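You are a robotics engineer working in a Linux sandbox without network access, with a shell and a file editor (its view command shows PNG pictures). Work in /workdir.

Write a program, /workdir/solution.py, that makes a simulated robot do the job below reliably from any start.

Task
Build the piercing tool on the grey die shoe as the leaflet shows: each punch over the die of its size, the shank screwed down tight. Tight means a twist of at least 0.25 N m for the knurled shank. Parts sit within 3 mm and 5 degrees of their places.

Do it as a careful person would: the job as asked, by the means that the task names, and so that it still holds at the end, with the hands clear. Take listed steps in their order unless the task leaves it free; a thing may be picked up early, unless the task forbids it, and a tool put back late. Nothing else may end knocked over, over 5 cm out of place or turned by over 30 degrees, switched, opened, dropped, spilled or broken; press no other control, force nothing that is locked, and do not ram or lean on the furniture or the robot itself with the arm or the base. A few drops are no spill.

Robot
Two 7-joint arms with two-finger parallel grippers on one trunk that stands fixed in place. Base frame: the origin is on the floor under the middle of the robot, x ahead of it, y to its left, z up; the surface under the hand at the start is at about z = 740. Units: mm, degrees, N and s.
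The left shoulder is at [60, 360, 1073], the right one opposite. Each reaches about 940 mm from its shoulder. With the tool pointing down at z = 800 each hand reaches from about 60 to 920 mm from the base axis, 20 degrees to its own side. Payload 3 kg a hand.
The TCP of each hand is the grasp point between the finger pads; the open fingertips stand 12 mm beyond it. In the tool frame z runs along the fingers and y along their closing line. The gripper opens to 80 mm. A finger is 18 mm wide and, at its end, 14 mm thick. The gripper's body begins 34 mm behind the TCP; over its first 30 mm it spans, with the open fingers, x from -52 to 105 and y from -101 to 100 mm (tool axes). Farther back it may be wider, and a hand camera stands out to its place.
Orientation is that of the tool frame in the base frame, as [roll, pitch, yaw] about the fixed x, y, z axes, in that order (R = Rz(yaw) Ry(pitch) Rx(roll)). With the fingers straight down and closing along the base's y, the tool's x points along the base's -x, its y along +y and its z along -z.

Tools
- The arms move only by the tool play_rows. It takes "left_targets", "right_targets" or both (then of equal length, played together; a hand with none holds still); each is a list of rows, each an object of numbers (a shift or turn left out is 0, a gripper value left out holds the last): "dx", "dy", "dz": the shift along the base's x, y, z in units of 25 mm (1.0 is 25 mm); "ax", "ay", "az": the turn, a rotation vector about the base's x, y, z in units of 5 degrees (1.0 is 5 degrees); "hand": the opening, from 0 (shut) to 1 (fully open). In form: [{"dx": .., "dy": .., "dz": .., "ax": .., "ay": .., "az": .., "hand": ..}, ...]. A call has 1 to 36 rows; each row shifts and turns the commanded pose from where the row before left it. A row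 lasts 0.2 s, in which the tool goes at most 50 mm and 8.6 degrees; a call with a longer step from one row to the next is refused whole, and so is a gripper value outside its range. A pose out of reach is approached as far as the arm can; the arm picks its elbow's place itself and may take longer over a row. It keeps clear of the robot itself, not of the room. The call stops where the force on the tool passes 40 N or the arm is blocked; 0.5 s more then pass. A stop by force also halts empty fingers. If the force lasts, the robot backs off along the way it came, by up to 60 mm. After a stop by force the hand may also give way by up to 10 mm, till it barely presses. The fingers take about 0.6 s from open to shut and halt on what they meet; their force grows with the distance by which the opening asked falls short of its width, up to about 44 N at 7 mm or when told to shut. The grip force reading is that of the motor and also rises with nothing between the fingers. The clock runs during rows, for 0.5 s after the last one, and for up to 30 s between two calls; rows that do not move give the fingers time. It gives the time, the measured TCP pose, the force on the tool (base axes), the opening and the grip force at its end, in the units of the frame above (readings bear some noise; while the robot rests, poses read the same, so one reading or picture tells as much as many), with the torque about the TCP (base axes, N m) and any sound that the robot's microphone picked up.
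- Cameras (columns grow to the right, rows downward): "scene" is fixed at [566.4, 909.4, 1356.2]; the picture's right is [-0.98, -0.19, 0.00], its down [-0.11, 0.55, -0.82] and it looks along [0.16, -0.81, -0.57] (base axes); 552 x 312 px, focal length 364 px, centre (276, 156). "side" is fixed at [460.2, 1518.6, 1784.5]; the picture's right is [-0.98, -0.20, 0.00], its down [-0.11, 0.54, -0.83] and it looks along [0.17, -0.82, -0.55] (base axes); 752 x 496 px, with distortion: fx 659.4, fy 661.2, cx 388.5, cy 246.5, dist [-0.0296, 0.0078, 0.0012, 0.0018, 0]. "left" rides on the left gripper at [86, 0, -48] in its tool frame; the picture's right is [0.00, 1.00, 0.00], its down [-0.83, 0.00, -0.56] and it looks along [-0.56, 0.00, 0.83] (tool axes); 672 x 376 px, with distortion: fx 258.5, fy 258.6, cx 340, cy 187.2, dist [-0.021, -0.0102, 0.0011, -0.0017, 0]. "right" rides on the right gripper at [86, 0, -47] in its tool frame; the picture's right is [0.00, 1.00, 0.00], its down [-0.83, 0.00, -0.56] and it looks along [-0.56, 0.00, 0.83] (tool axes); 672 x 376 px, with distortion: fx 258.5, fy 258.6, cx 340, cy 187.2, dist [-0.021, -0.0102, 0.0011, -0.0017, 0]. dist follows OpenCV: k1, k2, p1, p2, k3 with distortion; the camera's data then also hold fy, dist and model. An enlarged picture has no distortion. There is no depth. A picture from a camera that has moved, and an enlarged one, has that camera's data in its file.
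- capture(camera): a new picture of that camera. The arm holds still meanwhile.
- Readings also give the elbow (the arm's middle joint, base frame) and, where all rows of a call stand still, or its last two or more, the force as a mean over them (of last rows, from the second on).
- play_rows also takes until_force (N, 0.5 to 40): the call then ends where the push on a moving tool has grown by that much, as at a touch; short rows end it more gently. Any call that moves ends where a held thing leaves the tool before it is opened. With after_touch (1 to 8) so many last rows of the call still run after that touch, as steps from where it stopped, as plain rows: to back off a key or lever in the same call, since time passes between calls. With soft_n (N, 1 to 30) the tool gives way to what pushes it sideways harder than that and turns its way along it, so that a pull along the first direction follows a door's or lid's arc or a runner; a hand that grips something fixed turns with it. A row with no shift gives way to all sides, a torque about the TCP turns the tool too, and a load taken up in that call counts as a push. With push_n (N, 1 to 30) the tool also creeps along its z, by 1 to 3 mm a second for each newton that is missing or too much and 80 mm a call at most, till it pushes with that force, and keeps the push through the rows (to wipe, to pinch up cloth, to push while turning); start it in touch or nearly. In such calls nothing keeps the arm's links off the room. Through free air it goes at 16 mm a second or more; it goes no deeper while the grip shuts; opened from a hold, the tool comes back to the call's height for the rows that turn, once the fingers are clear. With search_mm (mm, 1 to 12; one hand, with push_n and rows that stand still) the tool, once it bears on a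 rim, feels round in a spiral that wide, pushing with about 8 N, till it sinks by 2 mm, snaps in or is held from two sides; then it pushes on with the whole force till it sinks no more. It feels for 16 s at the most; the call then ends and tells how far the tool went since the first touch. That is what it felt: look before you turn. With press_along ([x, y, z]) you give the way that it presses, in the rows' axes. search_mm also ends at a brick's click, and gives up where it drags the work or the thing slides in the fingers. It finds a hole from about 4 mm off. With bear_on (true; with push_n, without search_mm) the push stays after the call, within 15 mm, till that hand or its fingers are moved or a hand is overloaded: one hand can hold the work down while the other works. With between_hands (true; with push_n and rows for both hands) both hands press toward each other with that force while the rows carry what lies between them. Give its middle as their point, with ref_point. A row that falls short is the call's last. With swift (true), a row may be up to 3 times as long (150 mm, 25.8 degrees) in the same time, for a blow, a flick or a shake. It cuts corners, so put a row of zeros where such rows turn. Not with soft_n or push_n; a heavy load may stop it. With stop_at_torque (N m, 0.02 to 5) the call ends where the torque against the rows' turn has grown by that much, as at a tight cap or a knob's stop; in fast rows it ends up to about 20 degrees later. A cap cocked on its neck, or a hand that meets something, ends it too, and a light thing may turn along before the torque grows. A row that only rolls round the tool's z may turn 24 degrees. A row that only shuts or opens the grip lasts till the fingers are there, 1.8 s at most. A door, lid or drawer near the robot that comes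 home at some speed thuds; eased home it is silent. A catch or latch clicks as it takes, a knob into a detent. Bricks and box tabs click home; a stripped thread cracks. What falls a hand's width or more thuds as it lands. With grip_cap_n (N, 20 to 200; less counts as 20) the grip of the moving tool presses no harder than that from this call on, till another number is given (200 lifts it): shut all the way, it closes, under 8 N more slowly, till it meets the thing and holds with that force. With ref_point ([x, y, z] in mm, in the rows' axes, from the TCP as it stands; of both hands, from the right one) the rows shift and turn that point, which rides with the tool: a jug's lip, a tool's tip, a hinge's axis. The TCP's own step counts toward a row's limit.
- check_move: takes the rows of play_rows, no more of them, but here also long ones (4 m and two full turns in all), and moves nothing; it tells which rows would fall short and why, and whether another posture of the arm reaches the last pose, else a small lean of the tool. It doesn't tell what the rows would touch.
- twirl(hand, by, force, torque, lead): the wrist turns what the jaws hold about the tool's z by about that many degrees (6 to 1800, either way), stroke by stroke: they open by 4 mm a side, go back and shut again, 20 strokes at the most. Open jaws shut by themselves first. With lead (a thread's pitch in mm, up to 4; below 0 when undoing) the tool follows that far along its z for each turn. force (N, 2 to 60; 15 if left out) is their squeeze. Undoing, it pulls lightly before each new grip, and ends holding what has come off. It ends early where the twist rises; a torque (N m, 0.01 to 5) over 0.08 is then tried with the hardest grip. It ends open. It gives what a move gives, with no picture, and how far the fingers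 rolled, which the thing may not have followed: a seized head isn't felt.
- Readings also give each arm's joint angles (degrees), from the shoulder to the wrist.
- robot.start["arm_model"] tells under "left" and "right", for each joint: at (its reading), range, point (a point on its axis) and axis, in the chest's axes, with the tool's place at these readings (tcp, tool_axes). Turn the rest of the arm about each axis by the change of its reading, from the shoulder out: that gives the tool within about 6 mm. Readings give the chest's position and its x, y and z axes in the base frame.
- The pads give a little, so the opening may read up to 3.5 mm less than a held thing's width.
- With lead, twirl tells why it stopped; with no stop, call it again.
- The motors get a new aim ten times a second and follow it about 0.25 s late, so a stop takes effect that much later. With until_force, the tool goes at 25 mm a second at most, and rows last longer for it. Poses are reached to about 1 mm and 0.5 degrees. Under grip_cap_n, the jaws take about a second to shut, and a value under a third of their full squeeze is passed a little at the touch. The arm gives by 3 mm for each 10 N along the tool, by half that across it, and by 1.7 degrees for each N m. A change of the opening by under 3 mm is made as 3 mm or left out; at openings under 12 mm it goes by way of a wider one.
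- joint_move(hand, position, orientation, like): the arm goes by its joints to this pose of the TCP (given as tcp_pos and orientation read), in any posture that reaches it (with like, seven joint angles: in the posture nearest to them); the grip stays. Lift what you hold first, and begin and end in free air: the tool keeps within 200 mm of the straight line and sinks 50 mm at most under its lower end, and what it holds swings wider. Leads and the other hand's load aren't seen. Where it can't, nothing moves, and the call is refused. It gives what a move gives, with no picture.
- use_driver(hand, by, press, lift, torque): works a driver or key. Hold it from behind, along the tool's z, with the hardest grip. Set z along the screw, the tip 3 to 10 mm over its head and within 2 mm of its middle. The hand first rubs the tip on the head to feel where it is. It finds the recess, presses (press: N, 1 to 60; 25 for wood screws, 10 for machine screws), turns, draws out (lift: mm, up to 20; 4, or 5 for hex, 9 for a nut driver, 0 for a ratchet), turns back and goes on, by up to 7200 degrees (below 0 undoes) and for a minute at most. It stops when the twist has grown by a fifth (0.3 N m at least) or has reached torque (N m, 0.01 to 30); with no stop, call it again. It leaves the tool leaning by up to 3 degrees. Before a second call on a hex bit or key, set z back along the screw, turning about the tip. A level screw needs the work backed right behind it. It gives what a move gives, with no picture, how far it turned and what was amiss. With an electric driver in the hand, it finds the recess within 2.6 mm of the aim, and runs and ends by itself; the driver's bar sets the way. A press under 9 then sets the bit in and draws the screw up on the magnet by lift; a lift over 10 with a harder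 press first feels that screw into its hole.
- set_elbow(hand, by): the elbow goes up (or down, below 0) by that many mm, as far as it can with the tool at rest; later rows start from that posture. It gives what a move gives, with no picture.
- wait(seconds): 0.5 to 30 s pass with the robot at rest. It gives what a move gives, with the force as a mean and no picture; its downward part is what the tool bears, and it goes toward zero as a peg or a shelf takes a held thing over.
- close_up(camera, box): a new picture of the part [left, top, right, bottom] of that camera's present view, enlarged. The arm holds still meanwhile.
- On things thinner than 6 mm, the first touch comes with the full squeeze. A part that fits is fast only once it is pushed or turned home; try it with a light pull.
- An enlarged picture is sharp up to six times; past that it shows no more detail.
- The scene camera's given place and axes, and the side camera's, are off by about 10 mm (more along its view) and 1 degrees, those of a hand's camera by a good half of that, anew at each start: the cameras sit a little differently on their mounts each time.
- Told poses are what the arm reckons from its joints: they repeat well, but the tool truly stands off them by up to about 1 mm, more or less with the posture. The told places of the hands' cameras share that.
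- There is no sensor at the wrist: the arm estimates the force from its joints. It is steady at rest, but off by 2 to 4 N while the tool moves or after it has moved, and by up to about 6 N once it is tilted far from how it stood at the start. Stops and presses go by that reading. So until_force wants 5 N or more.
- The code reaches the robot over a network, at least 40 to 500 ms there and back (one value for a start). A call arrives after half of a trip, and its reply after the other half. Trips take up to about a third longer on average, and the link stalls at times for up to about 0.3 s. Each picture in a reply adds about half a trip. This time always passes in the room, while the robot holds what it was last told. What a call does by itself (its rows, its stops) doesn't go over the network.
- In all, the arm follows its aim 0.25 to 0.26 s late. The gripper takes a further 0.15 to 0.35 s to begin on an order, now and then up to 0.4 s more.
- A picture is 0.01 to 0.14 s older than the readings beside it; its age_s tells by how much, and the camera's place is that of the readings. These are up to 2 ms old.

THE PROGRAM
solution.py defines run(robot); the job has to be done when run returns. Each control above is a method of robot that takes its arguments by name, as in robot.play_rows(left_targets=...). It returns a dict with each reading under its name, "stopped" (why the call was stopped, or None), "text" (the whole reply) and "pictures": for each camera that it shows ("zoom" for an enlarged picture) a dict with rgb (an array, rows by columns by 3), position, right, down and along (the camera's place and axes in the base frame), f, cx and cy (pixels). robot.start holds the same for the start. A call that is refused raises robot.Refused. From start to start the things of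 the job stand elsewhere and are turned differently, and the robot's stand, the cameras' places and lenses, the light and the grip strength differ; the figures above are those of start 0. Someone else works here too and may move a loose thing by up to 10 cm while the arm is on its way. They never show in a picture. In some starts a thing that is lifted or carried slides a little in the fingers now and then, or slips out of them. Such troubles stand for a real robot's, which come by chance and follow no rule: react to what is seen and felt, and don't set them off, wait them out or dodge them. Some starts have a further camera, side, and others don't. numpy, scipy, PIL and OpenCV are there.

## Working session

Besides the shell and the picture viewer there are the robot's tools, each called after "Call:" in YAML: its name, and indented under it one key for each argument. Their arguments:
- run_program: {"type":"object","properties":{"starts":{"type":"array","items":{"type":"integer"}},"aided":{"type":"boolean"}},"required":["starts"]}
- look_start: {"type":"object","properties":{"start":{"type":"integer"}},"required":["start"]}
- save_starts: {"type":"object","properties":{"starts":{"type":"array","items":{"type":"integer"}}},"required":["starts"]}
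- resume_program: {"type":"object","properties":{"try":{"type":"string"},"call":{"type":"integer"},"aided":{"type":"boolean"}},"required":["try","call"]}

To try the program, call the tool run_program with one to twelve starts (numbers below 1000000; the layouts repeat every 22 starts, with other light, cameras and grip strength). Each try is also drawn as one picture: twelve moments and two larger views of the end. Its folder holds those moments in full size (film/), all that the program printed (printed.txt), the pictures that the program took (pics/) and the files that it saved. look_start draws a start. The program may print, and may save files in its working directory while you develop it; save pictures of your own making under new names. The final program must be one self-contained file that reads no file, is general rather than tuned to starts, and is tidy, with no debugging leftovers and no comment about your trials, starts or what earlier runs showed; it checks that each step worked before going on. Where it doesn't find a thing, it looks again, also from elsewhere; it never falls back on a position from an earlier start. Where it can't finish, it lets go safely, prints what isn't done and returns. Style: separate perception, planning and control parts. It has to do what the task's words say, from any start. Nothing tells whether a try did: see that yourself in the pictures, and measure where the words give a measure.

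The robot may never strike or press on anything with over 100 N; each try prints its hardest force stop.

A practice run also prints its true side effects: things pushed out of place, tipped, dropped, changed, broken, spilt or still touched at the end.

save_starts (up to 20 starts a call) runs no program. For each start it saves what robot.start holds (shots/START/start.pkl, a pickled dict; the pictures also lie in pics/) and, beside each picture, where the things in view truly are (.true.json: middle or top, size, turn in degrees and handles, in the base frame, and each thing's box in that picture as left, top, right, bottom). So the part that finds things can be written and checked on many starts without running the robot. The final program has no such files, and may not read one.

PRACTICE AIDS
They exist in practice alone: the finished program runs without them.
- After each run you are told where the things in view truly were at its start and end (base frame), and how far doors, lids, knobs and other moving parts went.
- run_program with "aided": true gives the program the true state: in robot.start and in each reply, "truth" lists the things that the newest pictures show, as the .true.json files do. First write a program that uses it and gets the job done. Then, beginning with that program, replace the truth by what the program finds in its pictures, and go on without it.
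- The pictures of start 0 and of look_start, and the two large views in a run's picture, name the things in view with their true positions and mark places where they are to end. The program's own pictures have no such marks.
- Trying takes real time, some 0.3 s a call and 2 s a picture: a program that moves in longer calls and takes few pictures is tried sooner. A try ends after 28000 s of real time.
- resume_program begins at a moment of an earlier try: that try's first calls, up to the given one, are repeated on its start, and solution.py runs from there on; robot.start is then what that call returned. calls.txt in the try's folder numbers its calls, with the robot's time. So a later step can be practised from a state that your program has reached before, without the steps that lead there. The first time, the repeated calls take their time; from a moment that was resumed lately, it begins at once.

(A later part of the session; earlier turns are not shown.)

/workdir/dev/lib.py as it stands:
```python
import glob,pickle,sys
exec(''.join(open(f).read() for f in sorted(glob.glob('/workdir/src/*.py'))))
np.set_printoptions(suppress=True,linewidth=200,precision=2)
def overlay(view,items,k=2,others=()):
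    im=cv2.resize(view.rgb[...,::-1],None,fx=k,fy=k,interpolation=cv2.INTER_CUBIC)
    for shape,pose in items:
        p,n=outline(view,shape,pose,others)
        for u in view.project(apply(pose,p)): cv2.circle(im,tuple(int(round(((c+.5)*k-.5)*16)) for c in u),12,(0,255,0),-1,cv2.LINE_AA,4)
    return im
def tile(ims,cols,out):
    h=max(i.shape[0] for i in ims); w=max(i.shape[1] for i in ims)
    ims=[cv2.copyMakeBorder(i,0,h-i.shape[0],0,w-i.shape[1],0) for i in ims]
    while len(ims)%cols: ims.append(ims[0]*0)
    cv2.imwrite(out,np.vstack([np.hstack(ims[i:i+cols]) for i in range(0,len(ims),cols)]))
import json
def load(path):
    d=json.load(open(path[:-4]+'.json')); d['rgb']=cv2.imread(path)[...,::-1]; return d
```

```bash
cd /workdir; ls; cat dev/build.sh; wc -l src/*; cat src/e_planning.py
```

```text
dev
pics
runs
shots
solution.py
src
src_shove
src_v1
src_v2
src_v3
src_v4
src_v5
src_v6
start0
v
#!/bin/bash
# dev/build.sh [d]  -> solution.py (d = with development logging)
cd /workdir; cat src/*.py > solution.py; [ "$1" = d ] && cat dev/debug.py >> solution.py; python3 -c "import ast;ast.parse(open('solution.py').read())"; wc -l solution.py
dev/check.sh
  287 src/a_geometry.py
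  215 src/b_parts.py
  246 src/c_vision.py
  411 src/d_finding.py
  329 src/e_planning.py
  172 src/f_control.py
  431 src/g_task.py
 2091 total
# ----------------------------------------------------------------------------------------------
# Planning: what an arm reaches, and how a hand takes and places a part
# ----------------------------------------------------------------------------------------------

FINGERS_DOWN = np.diag([-1.0, 1.0, -1.0])
FINGERTIP, FINGER_HALF_WIDTH, FULL_OPENING = 12.0, 9.0, 80.0
FINGER = [(9, 0, 14.5, -8, 12), (10, 3, 20, -16, -8), (11, 5, 28, -34, -16)]
PALM = [Box((-22, -101, -100), (22, 101, -34)), Box((-38, -95, -155), (38, 95, -90)),
        Box((-52, -17, -80), (-22, 17, -37)), Box((22, -8, -90), (50, 8, -60)),
        Box((50, -8, -75), (70, 8, -48)), Box((70, -24, -72), (105, 24, -34))]
RELEASE = 8
TWISTS = np.arange(-190, 91, 10)
TILTS = (0, 8, 16, 22, 28, 33, 38, 43, 48)
FALLEN_TILTS = (0, 12, -12, 20, -20, 28, 35, 40, 44)
PLAYS = ((14, 0), (10, 3), (6, 8))      # room between the open jaws and the part, and its risk


class Trouble(Exception):
    """A step did not go as it should."""


def finger_solids(opening, padding=0.0):
    boxes = []
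    for half_width, inner, outer, back, front in FINGER:
        for side in (-1, 1):
            ys = sorted(side * (opening / 2 + y) for y in (inner - padding / 3, outer + padding))
            boxes.append(Box((-half_width - padding, ys[0], back - padding), (half_width + padding, ys[1], front)))
    return boxes


@functools.cache
def hand_skin(opening):
    return np.vstack([box.skin(4.5) for box in finger_solids(opening)] + [box.skin(8) for box in PALM])


def attitude(heading, tilt):
    """The tool's rotation: a heading of 0 has the camera at the robot's side, a tilt raises it."""
    return turn([0, 0, heading]) @ turn([0, tilt, 0]) @ FINGERS_DOWN


def heading_of(tool):
    return math.degrees(math.atan2(-tool[0, 1], tool[1, 1]))


def tilt_of(tool):
    return math.degrees(math.atan2(tool[2, 0], -tool[2, 2]))


def lowest_edge(tool):
    """The middle of the shut fingertips' lowest edge or face, in the tool's frame."""
    return np.array([-FINGER_HALF_WIDTH * np.clip(tool[2, 0] / 0.08, -1, 1), 0, FINGERTIP])


def finger_drop(tool):
    """How far the fingertips reach below the TCP."""
    return FINGERTIP * abs(tool[2, 2]) + FINGER_HALF_WIDTH * abs(tool[2, 0])


def hang(tool, load):
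    """How far the hand and the points of its load reach below the TCP."""
    return tool[2, 3] - apply(tool, np.vstack([hand_skin(FULL_OPENING), *load]))[:, 2].min()


class Reach:
    """Where one arm can put its tool."""

    STRETCH, WRIST_OFFSET, HAND_LENGTH = 719.3, 88.0, 207.0

    def __init__(self, start, side):
        self.sign = 1 if side == "left" else -1
        self.shoulder = np.add(start["chest position"], start["arm_model"][side]["point"][0])

    def azimuth(self, position):
        return math.degrees(math.atan2(position[1] - self.shoulder[1], position[0] - self.shoulder[0]))

    def twist(self, tool):
        """About the angle of the arm's last joint."""
        return wrap(self.sign * (heading_of(tool) - self.azimuth(tool[:3, 3])) + 45) - 45

    def stance(self, position, twist, tilt):
        return frame(position, attitude(self.azimuth(position) + self.sign * twist, tilt))

    def spare(self, tool):
        """By how much the arm could stretch farther."""
        axis = tool[:3, 2]
        way = self.shoulder - (tool[:3, 3] - self.HAND_LENGTH * axis)
        along = way @ axis
        return self.STRETCH - math.hypot(along, np.linalg.norm(way - along * axis) - self.WRIST_OFFSET)

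    def strain(self, tool, rise=0.0):
        """The cost of working at this pose and up to that far over it; infinite if out of reach."""
        spare = min(self.spare(tool), self.spare(raised(tool, rise)))
        twist, slant = self.twist(tool), angle_between(tool[:3, 2], -UP)
        if spare < 3 or slant > 56 or not TWISTS[0] - 3 < twist < TWISTS[-1] + 5:
            return math.inf
        lean = tool[:2, 2]
        askew = np.linalg.norm(lean - np.linalg.norm(lean) * unit(tool[:2, 3] - self.shoulder[:2]))
        return (1.5 * max(0, 16 - spare) + 0.2 * max(0, abs(twist + 50) - 125) + 0.01 * abs(twist)
                + max(0, slant - 45) + 25 * askew)

    def path(self, start, end, pace):
        """The poses of the rows from start to end, drawn in where they would be out of reach."""
        headings = [self.azimuth(pose[:3, 3]) + self.sign * self.twist(pose) for pose in (start, end)]
        leans = [turn([0, 0, -heading]) @ pose[:3, :3] for heading, pose in zip(headings, (start, end))]
        lean = turn_vector(leans[1] @ leans[0].T)
        spare = min(10, self.spare(start) - 0.5, self.spare(end) - 0.5)
        count = math.ceil(max(np.linalg.norm(end[:3, 3] - start[:3, 3]) / pace, 1,
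                              (abs(headings[1] - headings[0]) + np.linalg.norm(lean) / 2) / 8))
        while True:
            poses = [start]
            for part in np.arange(1, count + 1) / count:
                rotation = turn([0, 0, np.interp(part, [0, 1], headings)]) @ turn(part * lean) @ leans[0]
                pose = frame(start[:3, 3] + part * (end[:3, 3] - start[:3, 3]), rotation)
                while self.spare(pose) < spare:
                    pose[:2, 3] += 0.5 * unit(self.shoulder[:2] - pose[:2, 3])
                poses.append(pose)
            if all(shift <= pace + 1 and spin < 8.3 for shift, spin in map(gap_between, poses, poses[1:])):
                return poses[1:]
            count += 1


def crowding(tool, opening, bench, obstacles):
    """The cost of having the hand here among the obstacles; infinite if it would touch one.

    The leaflet, which gives way, is taken to lean back from just behind the farthest of them till it is seen.
    """
    points = apply(tool, hand_skin(opening))
    heights = points[:, 2] - bench.level
    if bench.leaflet is None:
        far_side = max([body.pose[0, 3] for body in obstacles] + [tool[0, 3]]) + 30
        grazing = 0.6 * (points[:, 0] - far_side - 0.6 * heights).max()
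    else:
        grazing = 2.5 * (10 - bench.leaflet.distance(points).min())
    points = points[points[:, 2] < bench.skyline() + 10]
    near = [body for body in obstacles if len(points) and np.linalg.norm(body.pose[:2, 3] - tool[:2, 3]) < 230]
    gap = min([body.distance(points).min() for body in near] + [heights.min() + 3])
    return math.inf if min(gap, heights.min()) < 0.5 else 30 / gap + max(grazing, 0)


def viewpoints(eye, point, views, bench):
    """The tool's poses for those (twist, tilt, distance) views of a point that the arm can safely take."""
    reach = eye.arm.reach
    tools = [eye.viewpoint(point, reach.stance(point, twist, tilt)[:3, :3], distance)
             for twist, tilt, distance in views]
    return [tool for tool in tools
            if reach.strain(tool) + crowding(tool, FULL_OPENING, bench, bench.obstacles()) < 16]


def other_viewpoint(eye, shape, pose, earlier, bench):
    """The tool's pose for a clear, slanting view of a shape, unlike those from the earlier places; or None."""
    point, axis = middle_of(shape, pose), pose[:3, 2]
    points = apply(pose, shape.hull[::8])
    screens = [body for body in bench.obstacles() if body.pose is not pose]

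    def worth(tool):
        place = apply(tool @ eye.on_tool, [0, 0, 0])
        ray, rays = place - point, [other - point for other in earlier]
        hidden = np.any([body.blocks(points, place) for body in screens], 0).mean()
        apart = min([angle_between(ray, other) for other in rays] + [50])
        around = min([angle_between(np.cross(axis, ray), np.cross(axis, other)) for other in rays] + [40])
        slant = min(angle_between(ray, axis), angle_between(ray, -axis), 30)
        return apart + 0.5 * around + 2 * slant - 60 * hidden - 0.3 * angle_between(ray, UP)

    for distance in (170, 250):
        tools = viewpoints(eye, point, itertools.product(range(-180, 91, 30), (-12, 0, 20, 38), [distance]), bench)
        if tools:
            return max(tools, key=worth)
    return None


@dataclass
class Grip:
    """A way to hold a part."""
    cost: float
    width: float
    pose: np.ndarray        # of the part, taken either end up if its ends are alike
    tools: list             # poses of the tool that hold it alike

    @property
    def held(self):
        return inverse(self.tools[0]) @ self.pose


def standing_grips(reach, kind, pose):
    if kind.shape.round:
        point = apply(pose, [0, 0, kind.grip])
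        return [Grip(0.6 * tilt, kind.width, pose, [reach.stance(point, twist, tilt) for twist in TWISTS])
                for tilt in TILTS]
    return [Grip(0.8 * abs(tilt) + 0.3 * abs(along), kind.width, pose,
                 [pose @ frame([along, 0, kind.grip], attitude(heading, tilt))])
            for heading in (0, 180) for tilt in (0, -6, 6, -12, 12) for along in (0, -14, 14, -7, 7)]


def fallen_grips(kind, pose, level):
    """Ways to hold a round part that does not stand: by its sides or by its ends, with level jaws."""
    shape, lean, body = kind.shape, lean_of(pose), Body(kind.shape.solids, pose)
    headings = bearing_of(pose) + np.arange(0, 360, 180 if lean < 172 else 30)
    places = [(3 * rank, width, apply(pose, [0, 0, height]), headings)
              for rank, (height, width) in enumerate(kind.grips)]
    if abs(lean - 90) < 5 and shape.height < FULL_OPENING - 10:
        places += [(8 + abs(aside), shape.height, middle_of(shape, pose) + aside * pose[:3, 1], headings + 90)
                   for aside in (0, -5, 5)]
    for (cost, width, point, headings), tilt in itertools.product(places, FALLEN_TILTS):
        for heading in headings:
            tool = frame(point, attitude(heading, tilt))
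            tool = raised(tool, max(0, level + 1.5 + finger_drop(tool) - point[2]))
            way = [apply(raised(tool, up), hand_skin(width + (6 if up else 3))) for up in (0, 8, 16, 24)]
            if body.distance(np.vstack(way)).min() > 0.5:
                yield Grip(cost + 0.15 * abs(tilt), width, pose, [tool])


def grips_of(reach, thing, level):
    kind = thing.kind
    if stands(thing.pose) or not kind.shape.round:
        return standing_grips(reach, kind, thing.pose)
    poses = [thing.pose] + [end_for_end(kind.shape, thing.pose)] * kind.reversible
    return [grip for pose in poses for grip in fallen_grips(kind, pose, level)]


def lowest_hold(berth, tool):
    """The tool's pose over a berth at which the part is in as far as the fingers can take it."""
    return raised(tool, berth.pressed * max(0, berth.mouth[2] + finger_drop(tool) - tool[2, 3]))


def plan_placing(reach, kind, width, held, berth, bench, obstacles):
    """The cost and the tool's pose of the best way to hold the part in its berth."""
    best = (math.inf, None)
    level_jaws = 90 - math.degrees(math.atan2(held[1, 1], held[1, 0]))
    for spin in level_jaws + np.arange(0, 360, 10) if kind.shape.round else [0]:
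        tool = spun(berth.pose, spin) @ inverse(held)
        cost = reach.strain(tool, berth.depth + 20) + 100 * abs(tool[2, 1])
        if berth.screw:
            cost = max(cost, reach.strain(spun(berth.pose, spin - berth.screw) @ inverse(held)))
        if cost < best[0] and abs(tool[2, 1]) < 0.14:
            lowest = raised(lowest_hold(berth, tool), 5 * berth.pressed)
            cost += crowding(lowest, width + RELEASE, bench, obstacles)
            best = min(best, (cost, tool), key=lambda option: option[0])
    return best


def leaves_foot_free(kind, grip):
    """Whether enough of the part sticks out beyond the fingers to go into its place."""
    tool = inverse(grip.held)
    return tool[2, 3] - finger_drop(tool) > 0.55 * (kind.grip - FINGERTIP)


@dataclass
class Move:
    """Which arm takes which part, how, and where to."""
    cost: float
    arm: object = None
    thing: Thing = None
    grip: Grip = None
    tool: np.ndarray = None
    opening: float = None
    berth: Berth = None


def cheapest(moves):
    return min(moves, key=lambda move: move.cost)


def bad_luck(thing, tool):
    """The cost of taking the thing much as it could not be taken before."""
    gaps = [gap_between(tool, other) for other in thing.balked]
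    return sum(max(0, 45 - spin) for shift, spin in gaps if shift < 25)


def plan_move(arm, thing, grips, berth, bench, best, extra=0.0):
    """The best way for the arm to take the thing to the berth, unless the best so far is cheaper."""
    obstacles = bench.obstacles(but=thing)
    for grip in sorted(grips, key=lambda grip: grip.cost):
        cost = extra + grip.cost
        strains = [arm.reach.strain(tool, 60) + bad_luck(thing, tool) for tool in grip.tools]
        if cost + min(strains) >= best.cost:
            continue
        cost += plan_placing(arm.reach, thing.kind, grip.width, grip.held, berth, bench, obstacles)[0]
        for (strain, tool), (play, risk) in itertools.product(zip(strains, grip.tools), PLAYS):
            if cost + strain + risk < best.cost:
                total = cost + strain + risk + crowding(tool, grip.width + play, bench, obstacles)
                best = cheapest([best, Move(total, arm, thing, grip, tool, grip.width + play, berth)])
    return best


def stopovers(reach, thing, bench):
    """Berths on a free patch of the table from which a part is easier to take, each with its cost.

    The part is set down as upright as it can be, and leaning toward the arm.
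    """
    kind, obstacles = thing.kind, bench.obstacles(but=thing)

    def next_grip(place):
        return reach.stance(place + UP * 17, -165, 44)

    def tightness(place):
        room = min(body.distance(place) for body in obstacles)
        return crowding(next_grip(place), 40, bench, obstacles) + 600 / np.clip(room, 1, 130)

    def berth(lean):
        pose = laid(kind.shape, place, heading_of(next_grip(place)), lean)
        return Berth(shifted(pose, (place - apply(pose, [0, 0, kind.grip])) * [1, 1, 0]))

    patch = itertools.product((680, 640, 720), reach.sign * np.arange(255, 481, 45))
    place = min((np.array([x, y, bench.level]) for x, y in patch), key=tightness)
    leans = [(0, askew) for askew in (0, 10, 20, 30) if kind.squat]
    leans += [(rest, askew) for rest in kind.rests for askew in (0, 10, 20) if rest < 180]
    return [(30 + 0.6 * rest + 0.4 * askew, berth(rest + askew)) for rest, askew in leans]


def rocked(kind, pose):
    """The pose to which a part rocks back when it is let go at a stopover."""
    lean, points = lean_of(pose), apply(pose, kind.shape.hull)
    rest = max(rest for rest in (0, *kind.rests) if rest < lean + 1)
    return nudged(pose, np.r_[0, 0, 0, pose[:3, 1] * (rest - lean)], points[points[:, 2].argmin()])


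def plan_next_move(arms, things, berth, bench):
    """The best move toward filling the berth with one of the things: straight there, or to a stopover."""
    best = Move(math.inf)
    options = [(arm, thing, grips_of(arm.reach, thing, bench.level)) for arm in arms for thing in things]
    for arm, thing, grips in options:
        best = plan_move(arm, thing, [grip for grip in grips if leaves_foot_free(thing.kind, grip)], berth, bench, best)
    for arm, thing, grips in options:
        if best.arm is None or not stands(thing.pose):
            for extra, stopover in stopovers(arm.reach, thing, bench):
                best = plan_move(arm, thing, grips, stopover, bench, best, extra)
    return best
```

```bash
cd /workdir; cat dev/t7.py; sed -n 1,60p dev/t15.py; ls runs | tail -15; tail -20 runs/061_start4/log.txt; cat runs/061_start4/printed.txt | tail
```

```text
exec(open('/workdir/dev/lib.py').read())
import time,types
K={'stripper plate':STRIPPER,'top plate':TOP_PLATE,'small die button':SMALL_BUTTON,'large die button':LARGE_BUTTON,'blue die spring':SPRING,'knurled shank':SHANK,'guide pillar':PILLAR,'small punch':SMALL_PUNCH,'large punch':LARGE_PUNCH}
def bench_of(n):
    T={}
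    for f in glob.glob(f'shots/{n}/pics/*.true.json'):
        for t in json.load(open(f))['things']: T[(t['name'],tuple(t['centre']))]=t
    b=Bench(); dy=-100*(n==12); b.shoe.pose=upright([790,130+dy,740],-90); b.rack.pose=upright([820,-135+dy,740],-90); b.holder=np.array([700,-180+dy,740.])
    for t in T.values():
        if t['name'] in K: next(p for p in b.unseen() if p.kind is K[t['name']]).pose=upright([*t['centre'][:2],t['foot_top_z'][0]],t['yaw'])
    return b
def arms_of(n):
    s=pickle.load(open(f'shots/{n}/start.pkl','rb')); return [types.SimpleNamespace(side=k,reach=Reach(s,k)) for k in('left','right')]
def tell(g,b):
    c,T=plan_placing(g.arm.reach,g.thing.kind,g.grip.width,g.grip.held,g.berth,b,b.obstacles(but=g.thing)); R=g.arm.reach
    return f"{g.arm.side[0]}{g.cost:.0f} t{tilt_of(g.tool):.0f}>{tilt_of(T):.0f} {R.twist(g.tool):.0f}>{R.twist(T):.0f} w{g.grip.width:.0f}+{g.opening-g.grip.width:.0f}"
if __name__=='__main__':
  for n in map(int,sys.argv[1:]):
    b=bench_of(n); arms=arms_of(n); out=[]; t0=time.time()
    for step in LEAFLET:
        berth=b.berth(step)
        g=plan_next_move(arms,[t for t in b.known() if t.kind is step.kind and not t.fitted],berth,b)
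        out.append(tell(g,b).split(' w')[0]+' STOP'*(g.berth is not berth)); g.thing.pose=berth.pose; g.thing.fitted=True
    print(n,' | '.join(out),f'{time.time()-t0:.1f}s')
import sys,time; args=sys.argv[1:]; __name__='x'
exec(open('/workdir/dev/t10.py').read())
def pictures_of(run):
    d=glob.glob(f'/workdir/runs/{run}')[0]
    calls=[(int(l.split()[0]),l.split()[3]) for l in open(d+'/calls.txt') if l[0].isdigit() and l.split()[3] in('capture','close_up')]
    files=sorted((f for f in glob.glob(d+'/pics/*.png') if not os.path.basename(f).startswith('000')),key=lambda f:int(os.path.basename(f).split('_')[0]))
    assert len(calls)==len(files),(len(calls),len(files))
    return [(n,k,f) for (n,k),f in zip(calls,files)]
_S={}
def bench_at(run,n):
    if run not in _S: _S[run]=pickle.load(open(f'/workdir/runs/{run}/states.pkl','rb'))
    start,S=_S[run]; st=S[min(n,max(S))]; b=Bench(); b.todo=st['todo']
    for t,(pose,fitted),(former,trace) in zip(b.parts,st['parts'],st['lost']): t.pose,t.fitted,t.former,t.trace=pose,fitted,former,trace
    b.shoe.pose,b.rack.pose,b.holder=st['shoe'],st['rack'],st['holder']; b.eyes=st['eyes']; b.start=start
    return b
def wide_at(run,n,f):
    b=bench_at(run,n-1); side=f[:-4].split('_')[-1]; mount,wood,on_tool=b.eyes[side]
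    v=View(load(f),mount,wood); v.tool=v.told@inverse(on_tool); v.screens=[Body(finger_solids(80,padding=1.5),v.tool)]
    return v,b
def wides(run):
    P=pictures_of(run)
    return [(n,f) for (n0,k0,_),(n,k,f) in zip(P,P[1:]) if k==k0=='capture' and n==n0+1]
056_start5
057_start14
058_start14
059_start16
060_start3
061_start0
061_start10
061_start11
061_start13
061_start15
061_start17
061_start2
061_start4
061_start6
061_start8
Trying again to fit the small die button: no hand can take the small die button.
 431.3 #197   travel l [634.4  83.6 999.9] h-0 t-0.2 r0.1 F[-0.5 -0.1 -0.2] w80.0 [ 20  19   6 104  -3  57  27]
 431.3 #200   lead ['0.29 [744.44  83.15 748.13] b-118 l0', '0.28 [744.33  83.14 748.33] b-116 l0']
 431.3 #200   lead small die button 0.29 n0 [744.46  83.18 740.13] d[0. 0. 0.] y-8.3 l0.2 err[1.44 1.15 0.13] tilt0
 437.6 #201   travel l [740.9 112.6 837.1] h-82 t-11.9 r-0.0 F[-0.6 -0.2 -0.6] w80.0 [  1  48  21  88  -7  42 -62]
 437.6 #202   follow apart 50 0.33 [743.86  83.21 748.13] b-6 l1 
 437.6 #202   follow small die button 0.33 n0 [743.72  83.22 740.13] d[-0.73  0.04  0.  ] y-8.3 l1.0 err[0.86 1.21 0.13] tilt0
 437.6 #202 RECOVER small die button 0.00 [743.86  83.21 748.14] b-179 l0 err[0.86 1.21 0.14] tilt0
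Trying again to fit the small die button: no hand can take the small die button.
 452.9 #203   travel l [ 633.7   82.6 1000.7] h-0 t0.1 r0.1 F[ 0.4  0.1 -0.7] w80.0 [ 20  19   6 103  -2  58  27]
 452.9 #206   lead ['0.24 [744.38  83.38 748.24] b-164 l0', '0.13 [732.09  82.9  748.  ] b9 l2']
 452.9 #206   lead small die button 0.24 n0 [744.43  83.39 740.24] d[0. 0. 0.] y-0.0 l0.4 err[1.38 1.38 0.24] tilt0
 452.9 #207   lead ['0.28 [744.26  83.31 748.26] b-144 l0', '0.28 [744.41  83.32 748.04] b-150 l0']
 452.9 #207   lead small die button 0.28 n0 [744.29  83.34 740.26] d[0. 0. 0.] y-5.6 l0.3 err[1.26 1.31 0.26] tilt0
 459.9 #208   travel l [740.6 112.5 837.2] h-82 t-12.1 r-0.2 F[-1.1  0.8  0.4] w80.0 [  1  48  21  88  -6  42 -62]
 459.9 #209   follow apart 50 0.33 [743.62  83.38 748.31] b-2 l1 
 459.9 #209   follow small die button 0.33 n0 [743.44  83.38 740.32] d[-0.85  0.04  0.05] y-5.5 l1.3 err[0.62 1.38 0.31] tilt0
 459.9 #209 RECOVER small die button 0.00 [743.62  83.38 748.14] b166 l0 err[0.62 1.38 0.14] tilt0
Stopped: no hand can take the small die button. Not done: fit the small die button, fit the guide pillar, fit the guide pillar, fit the stripper plate, fit the die spring, fit the die spring, fit the top plate, fit the large punch, fit the small punch, fit the shank, tighten the shank.
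 476.0 #210   travel l [679.7 519.1 999. ] h14 t0.2 r-0.2 F[-0.6 -0.1 -0.9] w80.0 [-11  20  -3 103   2  58  -1]
Trying again to fit the small die button: dropped.
Trying again to fit the small die button: the left arm was stopped: stopped in row 7 (left hand): the held thing left the tool; the commanded pose is now the measured one.
Trying again to fit the small die button: no hand can take the small die button.
Trying again to fit the small die button: no hand can take the small die button.
Trying again to fit the small die button: no hand can take the small die button.
Trying again to fit the small die button: no hand can take the small die button.
Trying again to fit the small die button: no hand can take the small die button.
Trying again to fit the small die button: no hand can take the small die button.
Trying again to fit the small die button: no hand can take the small die button.
Stopped: no hand can take the small die button. Not done: fit the small die button, fit the guide pillar, fit the guide pillar, fit the stripper plate, fit the die spring, fit the die spring, fit the top plate, fit the large punch, fit the small punch, fit the shank, tighten the shank.
```

```bash
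cd /workdir; cat src/g_task.py
```

```text
# ----------------------------------------------------------------------------------------------
# The job
# ----------------------------------------------------------------------------------------------

ATTEMPTS, MOST_MOVES = 10, 6
LOOKOUTS = [("left", (640, 280, 1020)), ("right", (640, -150, 1020)), ("left", (700, 100, 1000)),
            ("right", (660, -330, 1000)), ("left", (660, 470, 1000))]
PARKING = (680, 520, 1000)
FAR_VIEWS = [(40, 0, 210), (-60, 0, 210), (-170, 0, 210), (0, 0, 330), (-150, 25, 230), (-185, 40, 220)]
NEAR_VIEWS = [(-180, 35, 130), (-150, 42, 130), (-180, 0, 110), (0, 0, 110)]


def side_of(point):
    return "left" if point[1] > 0 else "right"


def lookouts_round(point):
    """The lookouts from which to search for something that went missing at this point, nearest first."""
    x, y, _ = point
    nearby = [(side_of(point), place) for place in ((np.clip(x - 110, 580, 700), y, 1000), (570, y, 1040))]
    return nearby + sorted(LOOKOUTS, key=lambda lookout: abs(lookout[1][1] - y))


@dataclass
class Hold:
    """A part in a hand."""
    arm: Arm
    thing: Thing
    width: float
    pose: np.ndarray    # in the tool's frame
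    home: Berth

    @property
    def kind(self):
        return self.thing.kind

    @property
    def firm(self):
        return self.arm.grips(self.width)

    def over(self, berth):
        """The height of the part over its place in the berth."""
        return (self.arm.pose @ self.pose)[2, 3] - berth.pose[2, 3]


class Job:
    def __init__(self, robot):
        link = Link(robot)
        self.arms = {side: Arm(link, side) for side in ("left", "right")}
        self.eyes = {arm: Eye(robot, arm) for arm in self.arms.values()}
        self.bench = Bench()
        self.sightings = []
        self.to_do = ["find the things", *(f"fit the {step.kind.name}" for step in LEAFLET), "tighten the shank"]

    def build(self):
        self.persist(self.survey)
        for step in LEAFLET:
            self.persist(self.fit, step)
        self.persist(self.tighten)

    def persist(self, action, *arguments):
        for attempt in range(1, ATTEMPTS + 1):
            try:
                action(*arguments)
                self.to_do.pop(0)
                return
            except Trouble as trouble:
                if attempt == ATTEMPTS:
                    raise
                print(f"Trying again to {self.to_do[0]}: {trouble}.")

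    # Getting about

    def go(self, arm, target, opening=None, load=()):
        """Takes a hand over all things to the target, once the other hand is out of the way."""
        for other in self.arms.values():
            if other is not arm:
                self.park(other)
        arm.travel(target, self.bench.skyline() + 22, opening, load)

    def park(self, arm):
        place = np.multiply(PARKING, [1, arm.reach.sign, 1])
        if np.linalg.norm(arm.pose[:3, 3] - place) > 20:
            arm.travel(arm.reach.stance(place, 0, 0), self.bench.skyline() + 60)

    def look_out(self, side, position):
        """Takes a camera to a lookout and gives its eye."""
        eye = self.eyes[self.arms[side]]
        self.go(eye.arm, frame(position, attitude(0, 0)), FULL_OPENING)
        eye.wood = wood_tone(eye.wide())
        return eye

    def look_across(self, eye, shape, pose, earlier, margin):
        """A close picture of the shape at this pose, from a side other than that of the earlier ones."""
        tool = other_viewpoint(eye, shape, pose, [view.eye for view in earlier], self.bench)
        if tool is not None:
            self.go(eye.arm, tool, FULL_OPENING)
        return eye.close(shape, pose, margin)

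    # Finding things

    def survey(self):
        """Finds the shoe, learns the cameras' mounts from it and finds the parts."""
        self.find_shoe()
        for views in (FAR_VIEWS, NEAR_VIEWS):
            for eye in self.eyes.values():
                self.sight_shoe(eye, views)
            self.bench.forget_loose_parts()
            self.search()

    def find_shoe(self):
        for side, position in LOOKOUTS:
            eye = self.look_out(side, position)
            if any(self.note_shoe(eye, rough) for rough in spot(eye.wide(), SHOE, TABLE_HEIGHT)):
                return
        raise Trouble("the die shoe is nowhere to be seen")

    def note_shoe(self, eye, rough):
        """Takes a picture of the shoe and lets it improve the shoe's pose and the cameras' mounts."""
        first = all(sighting.side != eye.side for sighting in self.sightings)
        view = eye.close(SHOE.shape, rough, 30 if first else 14)
        others = self.bench.screens(but=self.bench.shoe)
        match = fit_either_way(view, SHOE, rough, 24 if first else 10, others, lift=6)
        if match.score < SHOE.sure:
            return False
        self.sightings.append(sighting_of(eye.side, view, match))
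        self.bench.shoe.pose, mounts = calibrate(self.sightings)
        for each in self.eyes.values():
            each.mount = mounts[each.side]
        return True

    def sight_shoe(self, eye, views):
        shoe = self.bench.shoe
        for view in views:
            for tool in viewpoints(eye, apply(shoe.pose, [0, 0, SHOE.shape.height]), [view], self.bench):
                self.go(eye.arm, tool, FULL_OPENING)
                self.note_shoe(eye, shoe.pose)

    def search(self):
        """Looks from one place after another till every thing has been seen; doubtful ones count last."""
        for strictness, (side, position) in itertools.product((1.22, 1.04), LOOKOUTS):
            if self.bench.unseen():
                look_round(self.look_out(side, position), self.bench, strictness)

    def recover(self, thing):
        """Looks for a part that has been moved or has fallen, first where it went missing."""
        pose = self.look_in_hole(thing) if self.bench.in_hole(thing.former) else None
        best = Match(pose, 0.55 * thing.kind.sure if pose is None else 1.0)
        for side, position in lookouts_round(thing.trace):
            if best.score < 0.9 * thing.kind.sure:
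                best = self.look_about(self.look_out(side, position), thing, best)
        if best.pose is not None:
            thing.pose = come_to_rest(thing.kind, best.pose, self.bench.level)

    def look_in_hole(self, thing):
        eye, views = self.eyes[self.arms[side_of(thing.former[:3, 3])]], []
        while len(views) < 2:
            views.append(self.look_across(eye, thing.kind.shape, raised(thing.former, 20), views, 30))
        return find_in_hole(views, thing.kind, thing.former, self.bench.screens())

    def look_about(self, eye, thing, best):
        """The best match so far, or a better one that shows from here and from another side."""
        for lead in leads_to(eye, self.bench, thing)[:3]:
            if lead.score > 1.15 * best.score:
                view = self.look_across(eye, thing.kind.shape, lead.matches[0].pose, [lead.view], 30)
                if np.linalg.norm(view.eye - lead.view.eye) > 50:
                    best = best_of([best, follow_lead(view, thing.kind, lead, self.bench)])
        return best

    def at_hand(self, kind):
        """The loose parts of this kind."""
        things = [thing for thing in self.bench.parts if thing.kind is kind and not thing.fitted]
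        if any(thing in self.bench.unseen() for thing in things):
            self.bench.forget_loose_parts()
            self.search()
        for thing in things:
            if thing.pose is None and thing.former is not None:
                self.recover(thing)
        things = [thing for thing in things if thing.pose is not None]
        if not things:
            raise Trouble(f"the {kind.name} is nowhere to be seen")
        return things

    # Fitting a part

    def fit(self, step):
        berth = self.bench.berth(step)
        hold = self.deliver(step.kind, berth)
        hold.thing.pose = berth.pose
        if not self.seats(hold.arm, hold.thing, berth):
            hold.thing.leave()
            raise Trouble(f"the {step.kind.name} does not sit in its place")
        hold.thing.fitted = True

    def deliver(self, kind, berth):
        """Fetches a part of this kind and lets go of it in the berth; a fallen one is righted first."""
        for _ in range(MOST_MOVES):
            things = self.at_hand(kind)
            move = plan_next_move(self.arms.values(), things, berth, self.bench)
            if move.arm is None:
                things[0].leave()
                raise Trouble(f"no hand can take the {kind.name}")
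            hold = self.take(move)
            self.carry(hold, move.berth)
            if move.berth is berth:
                return hold
            hold.thing.pose = rocked(kind, move.berth.pose)
            hold.arm.rise(hold.arm.height + 40)
        raise Trouble(f"the {kind.name} cannot be righted")

    def take(self, move):
        arm, thing, kind = move.arm, move.thing, move.thing.kind
        eye, others = self.eyes[arm], self.bench.screens(but=thing)
        thing.pose = move.grip.pose
        above = span_of(kind.shape, thing.pose)[1] + finger_drop(move.tool) + 10 - move.tool[2, 3]
        self.go(arm, raised(move.tool, above), move.opening)
        pose = look_again(eye, thing, 6, others)
        if pose is None:
            thing.leave()
            raise Trouble(f"the {kind.name} is not where it was")
        tool = pose @ inverse(thing.pose) @ move.tool
        thing.pose = pose
        try:
            arm.settle(raised(tool, above), within=0.6)
            arm.move(tool, pace=5, until_force=14)
            arm.settle(tool, within=0.5)
            arm.grip(move.grip.width)
            if not arm.grips(move.grip.width):
                raise Trouble(f"the jaws did not close on the {kind.name}")
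        except Trouble:
            thing.balked.append(tool)
            thing.leave()
            arm.set_jaws(move.opening)
            arm.rise(tool[2, 3] + above)
            raise
        seen = look_again(eye, thing, 2, others)
        held = inverse(arm.pose) @ pose if seen is None else inverse(eye.tool) @ seen
        hold = Hold(arm, thing, move.grip.width, held, self.bench.home(kind, pose))
        thing.leave()
        return hold

    def carry(self, hold, berth):
        """Lifts the part and puts it in the berth, or else back where it came from."""
        try:
            hold.arm.rise(hold.arm.height + 26, pace=7)
            self.place(hold, berth)
        except Trouble:
            if hold.firm:
                self.put_back(hold)
            hold.thing.trace = hold.arm.pose[:3, 3]
            raise

    def put_back(self, hold):
        try:
            self.place(hold, hold.home)
            hold.thing.pose = hold.home.pose
        except Trouble:
            hold.arm.let_go()
        hold.arm.rise(hold.arm.height + 40)

    def place(self, hold, berth):
        """Puts the part in the berth. One that was lifted lying may have sagged in the jaws unseen."""
        for attempts_left, sag in ((2, 0), (1, 3.5), (0, -3.5)):
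            try:
                self.bring(hold, berth, 0 if stands(hold.home.pose) else sag)
                self.insert(hold, berth)
                return
            except Trouble as trouble:
                if not attempts_left or not hold.firm:
                    raise
                print(f"Aiming again: {trouble}.")
                hold.arm.rise(hold.arm.height + berth.depth + 9 - hold.over(berth), pace=7)

    def bring(self, hold, berth, sag):
        """Carries the part to just over its berth, allowing for a foot that has sagged by that much."""
        arm, kind = hold.arm, hold.kind
        for _ in range(3):
            _, planned = plan_placing(arm.reach, kind, hold.width, hold.pose, berth, self.bench, self.bench.obstacles())
            if planned is None:
                raise Trouble(f"the {kind.name} cannot be brought to its place as it is held")
            self.go(arm, raised(planned, berth.depth + LONGEST_SLIDE), load=[apply(hold.pose, kind.shape.hull)])
            goal = planned @ hold.pose
            self.check_hold(hold)
            tool = goal @ inverse(hold.pose)
            if max(gap_between(tool, planned)) < 5:
                break
        if berth.guide is not None:
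            tool = shifted(tool, offset_of_mouth(self.eyes[arm], berth, hold, self.bench))
        arm.settle(shifted(tool, (berth.depth + 2.5) * UP + sag * np.cross(UP, tool[:3, 1])))

    def check_hold(self, hold):
        """Checks that the part is still in the hand, and notes how it sits there now."""
        if not hold.firm:
            raise Trouble(f"the {hold.kind.name} slipped out of the fingers")
        view = self.eyes[hold.arm].close(hold.kind.shape, hold.arm.pose @ hold.pose, 14)
        match = fit_held(view, hold.kind, hold.pose)
        if match.score > hold.kind.sure:
            hold.pose = inverse(view.tool) @ match.pose

    def insert(self, hold, berth):
        """Takes the part in as far as the fingers can, and lets go."""
        arm, kind = hold.arm, hold.kind
        seated = raised(arm.pose, -hold.over(berth))
        lowest = lowest_hold(berth, seated)[2, 3] - seated[2, 3]
        on_rim = berth.depth - 1.2 if berth.depth > 5 else berth.depth + 2
        force = light = max(6.0, arm.reading("ft_force")[2] + 5)
        arm.push(light)
        if berth.depth and hold.over(berth) > on_rim:
            arm.feel_for_hole(light + 2, 3)
        if berth.depth and hold.over(berth) > on_rim:
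            raise Trouble(f"the {kind.name} does not find its way in")
        while berth.depth and hold.over(berth) > lowest + 1.2 and force < kind.force + light:
            before = hold.over(berth)
            if before > lowest + 12:
                straight = frame(berth.mouth, seated[:3, :3]) @ frame(-apply(inverse(arm.pose), berth.mouth))
                arm.lower(straight, before - lowest - 3)
            arm.push(force)
            force += 6 * (before - hold.over(berth) < 3)
        if berth.depth > 5 and not berth.pressed and hold.over(berth) > 0.4 * berth.depth:
            raise Trouble(f"the {kind.name} is stuck on its way in")
        if berth.screw:
            arm.screw_on(berth.screw, light)
        arm.push(1)
        arm.set_jaws(hold.width + RELEASE)

    def seats(self, arm, thing, berth):
        """Presses the part home where it needs that, and tells whether it is seen to sit in its berth."""
        stance = arm.pose
        if berth.pressed and not any(self.press(arm, stance, thing) < 1.5 for _ in range(4)):
            return False
        if self.sits(arm, thing, berth):
            return True
        if thing.kind is SPRING or berth.pressed or berth.screw:
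            return False
        return self.press(arm, stance, thing) < 1.5 and self.sits(arm, thing, berth)

    def press(self, arm, stance, thing):
        """Presses the part to its pose with the shut fingertips; tells how far it stands too high."""
        tilt = tilt_of(stance)
        tool = frame(apply(thing.pose, [0, 0, thing.kind.shape.height]),
                     attitude(heading_of(stance), tilt * (abs(tilt) > 5)))
        tool = tool @ frame(-lowest_edge(tool))
        arm.rise(max(tool[2, 3] + 24, arm.height + 10))
        if gap_between(arm.pose, tool)[1] > 15:
            self.go(arm, raised(tool, 30))
        arm.move(raised(tool, 22), opening=0)
        arm.settle(raised(tool, 17), within=0.6)
        for force in range(10, int(thing.kind.force) + 1, 10):
            arm.push(force, arm.height - tool[2, 3])
            if arm.height < tool[2, 3] + 0.6:
                break
        if arm.height > tool[2, 3] + 4:
            arm.feel_for_hole(10, 3)
            arm.push(thing.kind.force)
        proud = arm.height - tool[2, 3]
        arm.back_off()
        return proud

    def sits(self, arm, thing, berth):
        """Rises and looks whether the part sits at its pose, if need be from other sides too."""
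        kind, eye, views = thing.kind, self.eyes[arm], []
        arm.rise(max(span_of(kind.shape, thing.pose)[1] + 50, berth.mouth[2] + 30), pace=15)
        arm.set_jaws(min(FULL_OPENING, kind.width + 36))
        while len(views) < 3:
            views.append(self.look_across(eye, kind.shape, thing.pose, views, 10) if views
                         else eye.close(kind.shape, thing.pose, 10))
            match = fit_resting(views[-1], kind, thing.pose, 3, self.bench.screens(but=thing))
            shift, spin = gap_between(match.pose, thing.pose)
            if match.score > kind.sure and shift < 3 and (spin < 4 or kind.shape.round):
                return True
        return False

    # Tightening the shank

    def tighten(self):
        """Runs the shank nearly down by its spigot, feels how far down it is and wrings it by its knurl."""
        shank = next(thing for thing in self.bench.parts if thing.kind is SHANK)
        seat = Berth(raised(self.bench.berth(LEAFLET[-1]).pose, -THREAD_TRAVEL))
        point = apply(shank.pose, [0, 0, SHANK.grip])
        arm = max(self.arms.values(), key=lambda arm: arm.reach.spare(arm.reach.stance(point, 0, 0)))
        proud = shank.pose[2, 3] - seat.pose[2, 3]
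        if proud > THREAD_PITCH:
            wound_back = TWISTS.mean() + arm.reach.sign * LONGEST_STROKE / 2
            self.reach_round(arm, shank, arm.reach.stance(point, wound_back, 0), SHANK.width)
            arm.run_down(SHANK.width, proud / THREAD_PITCH * 360 - LEAFLET[-1].screw - WRING_STROKE / 5)
            shank.pose = seat.pose
            proud = self.press(arm, frame(point, attitude(heading_of(arm.pose), 0)), shank)
            shank.pose = raised(seat.pose, np.clip(proud, 0, THREAD_TRAVEL))
        if proud > THREAD_PITCH:
            raise Trouble(f"the shank stands {proud:.1f} mm too high")
        tools = [seat.pose @ frame([0, 0, KNURL_GRIP], attitude(heading + WRING_STROKE / 2, 0))
                 for heading in (0, 180)]
        self.reach_round(arm, shank, min(tools, key=arm.reach.strain), KNURL_WIDTH)
        torque = arm.wring(KNURL_WIDTH, 2 * TIGHT)
        if torque < 1.35 * TIGHT:
            raise Trouble(f"the shank took only {torque:.2f} N m")
        shank.pose = seat.pose
        if not self.sits(arm, shank, seat):
            raise Trouble("the shank is not seen screwed down")
        print(f"The shank is tightened with {torque:.2f} N m.")

    def reach_round(self, arm, shank, tool, width):
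        """Puts the open jaws round the shank where it is that wide."""
        above = span_of(SHANK.shape, shank.pose)[1] + FINGERTIP + 10 - tool[2, 3]
        self.go(arm, raised(tool, above), width + 14)
        pose = look_again(self.eyes[arm], shank, 3, self.bench.screens(but=shank))
        if pose is None:
            raise Trouble("the shank is not seen in its hole")
        tool = shifted(tool, (pose - shank.pose)[:3, 3])
        arm.settle(raised(tool, above))
        arm.move(tool, pace=5, until_force=14)
        arm.settle(tool)

    def clear(self):
        for arm in self.arms.values():
            try:
                arm.let_go()
                self.park(arm)
            except Trouble as trouble:
                print(f"The {arm.side} hand is not parked: {trouble}.")


def run(robot):
    job = Job(robot)
    try:
        job.build()
    except (Trouble, robot.Refused) as trouble:
        print(f"Stopped: {trouble}. Not done: {', '.join(job.to_do)}.")
    else:
        print("The piercing tool is built and its shank is tight.")
    job.clear()
```

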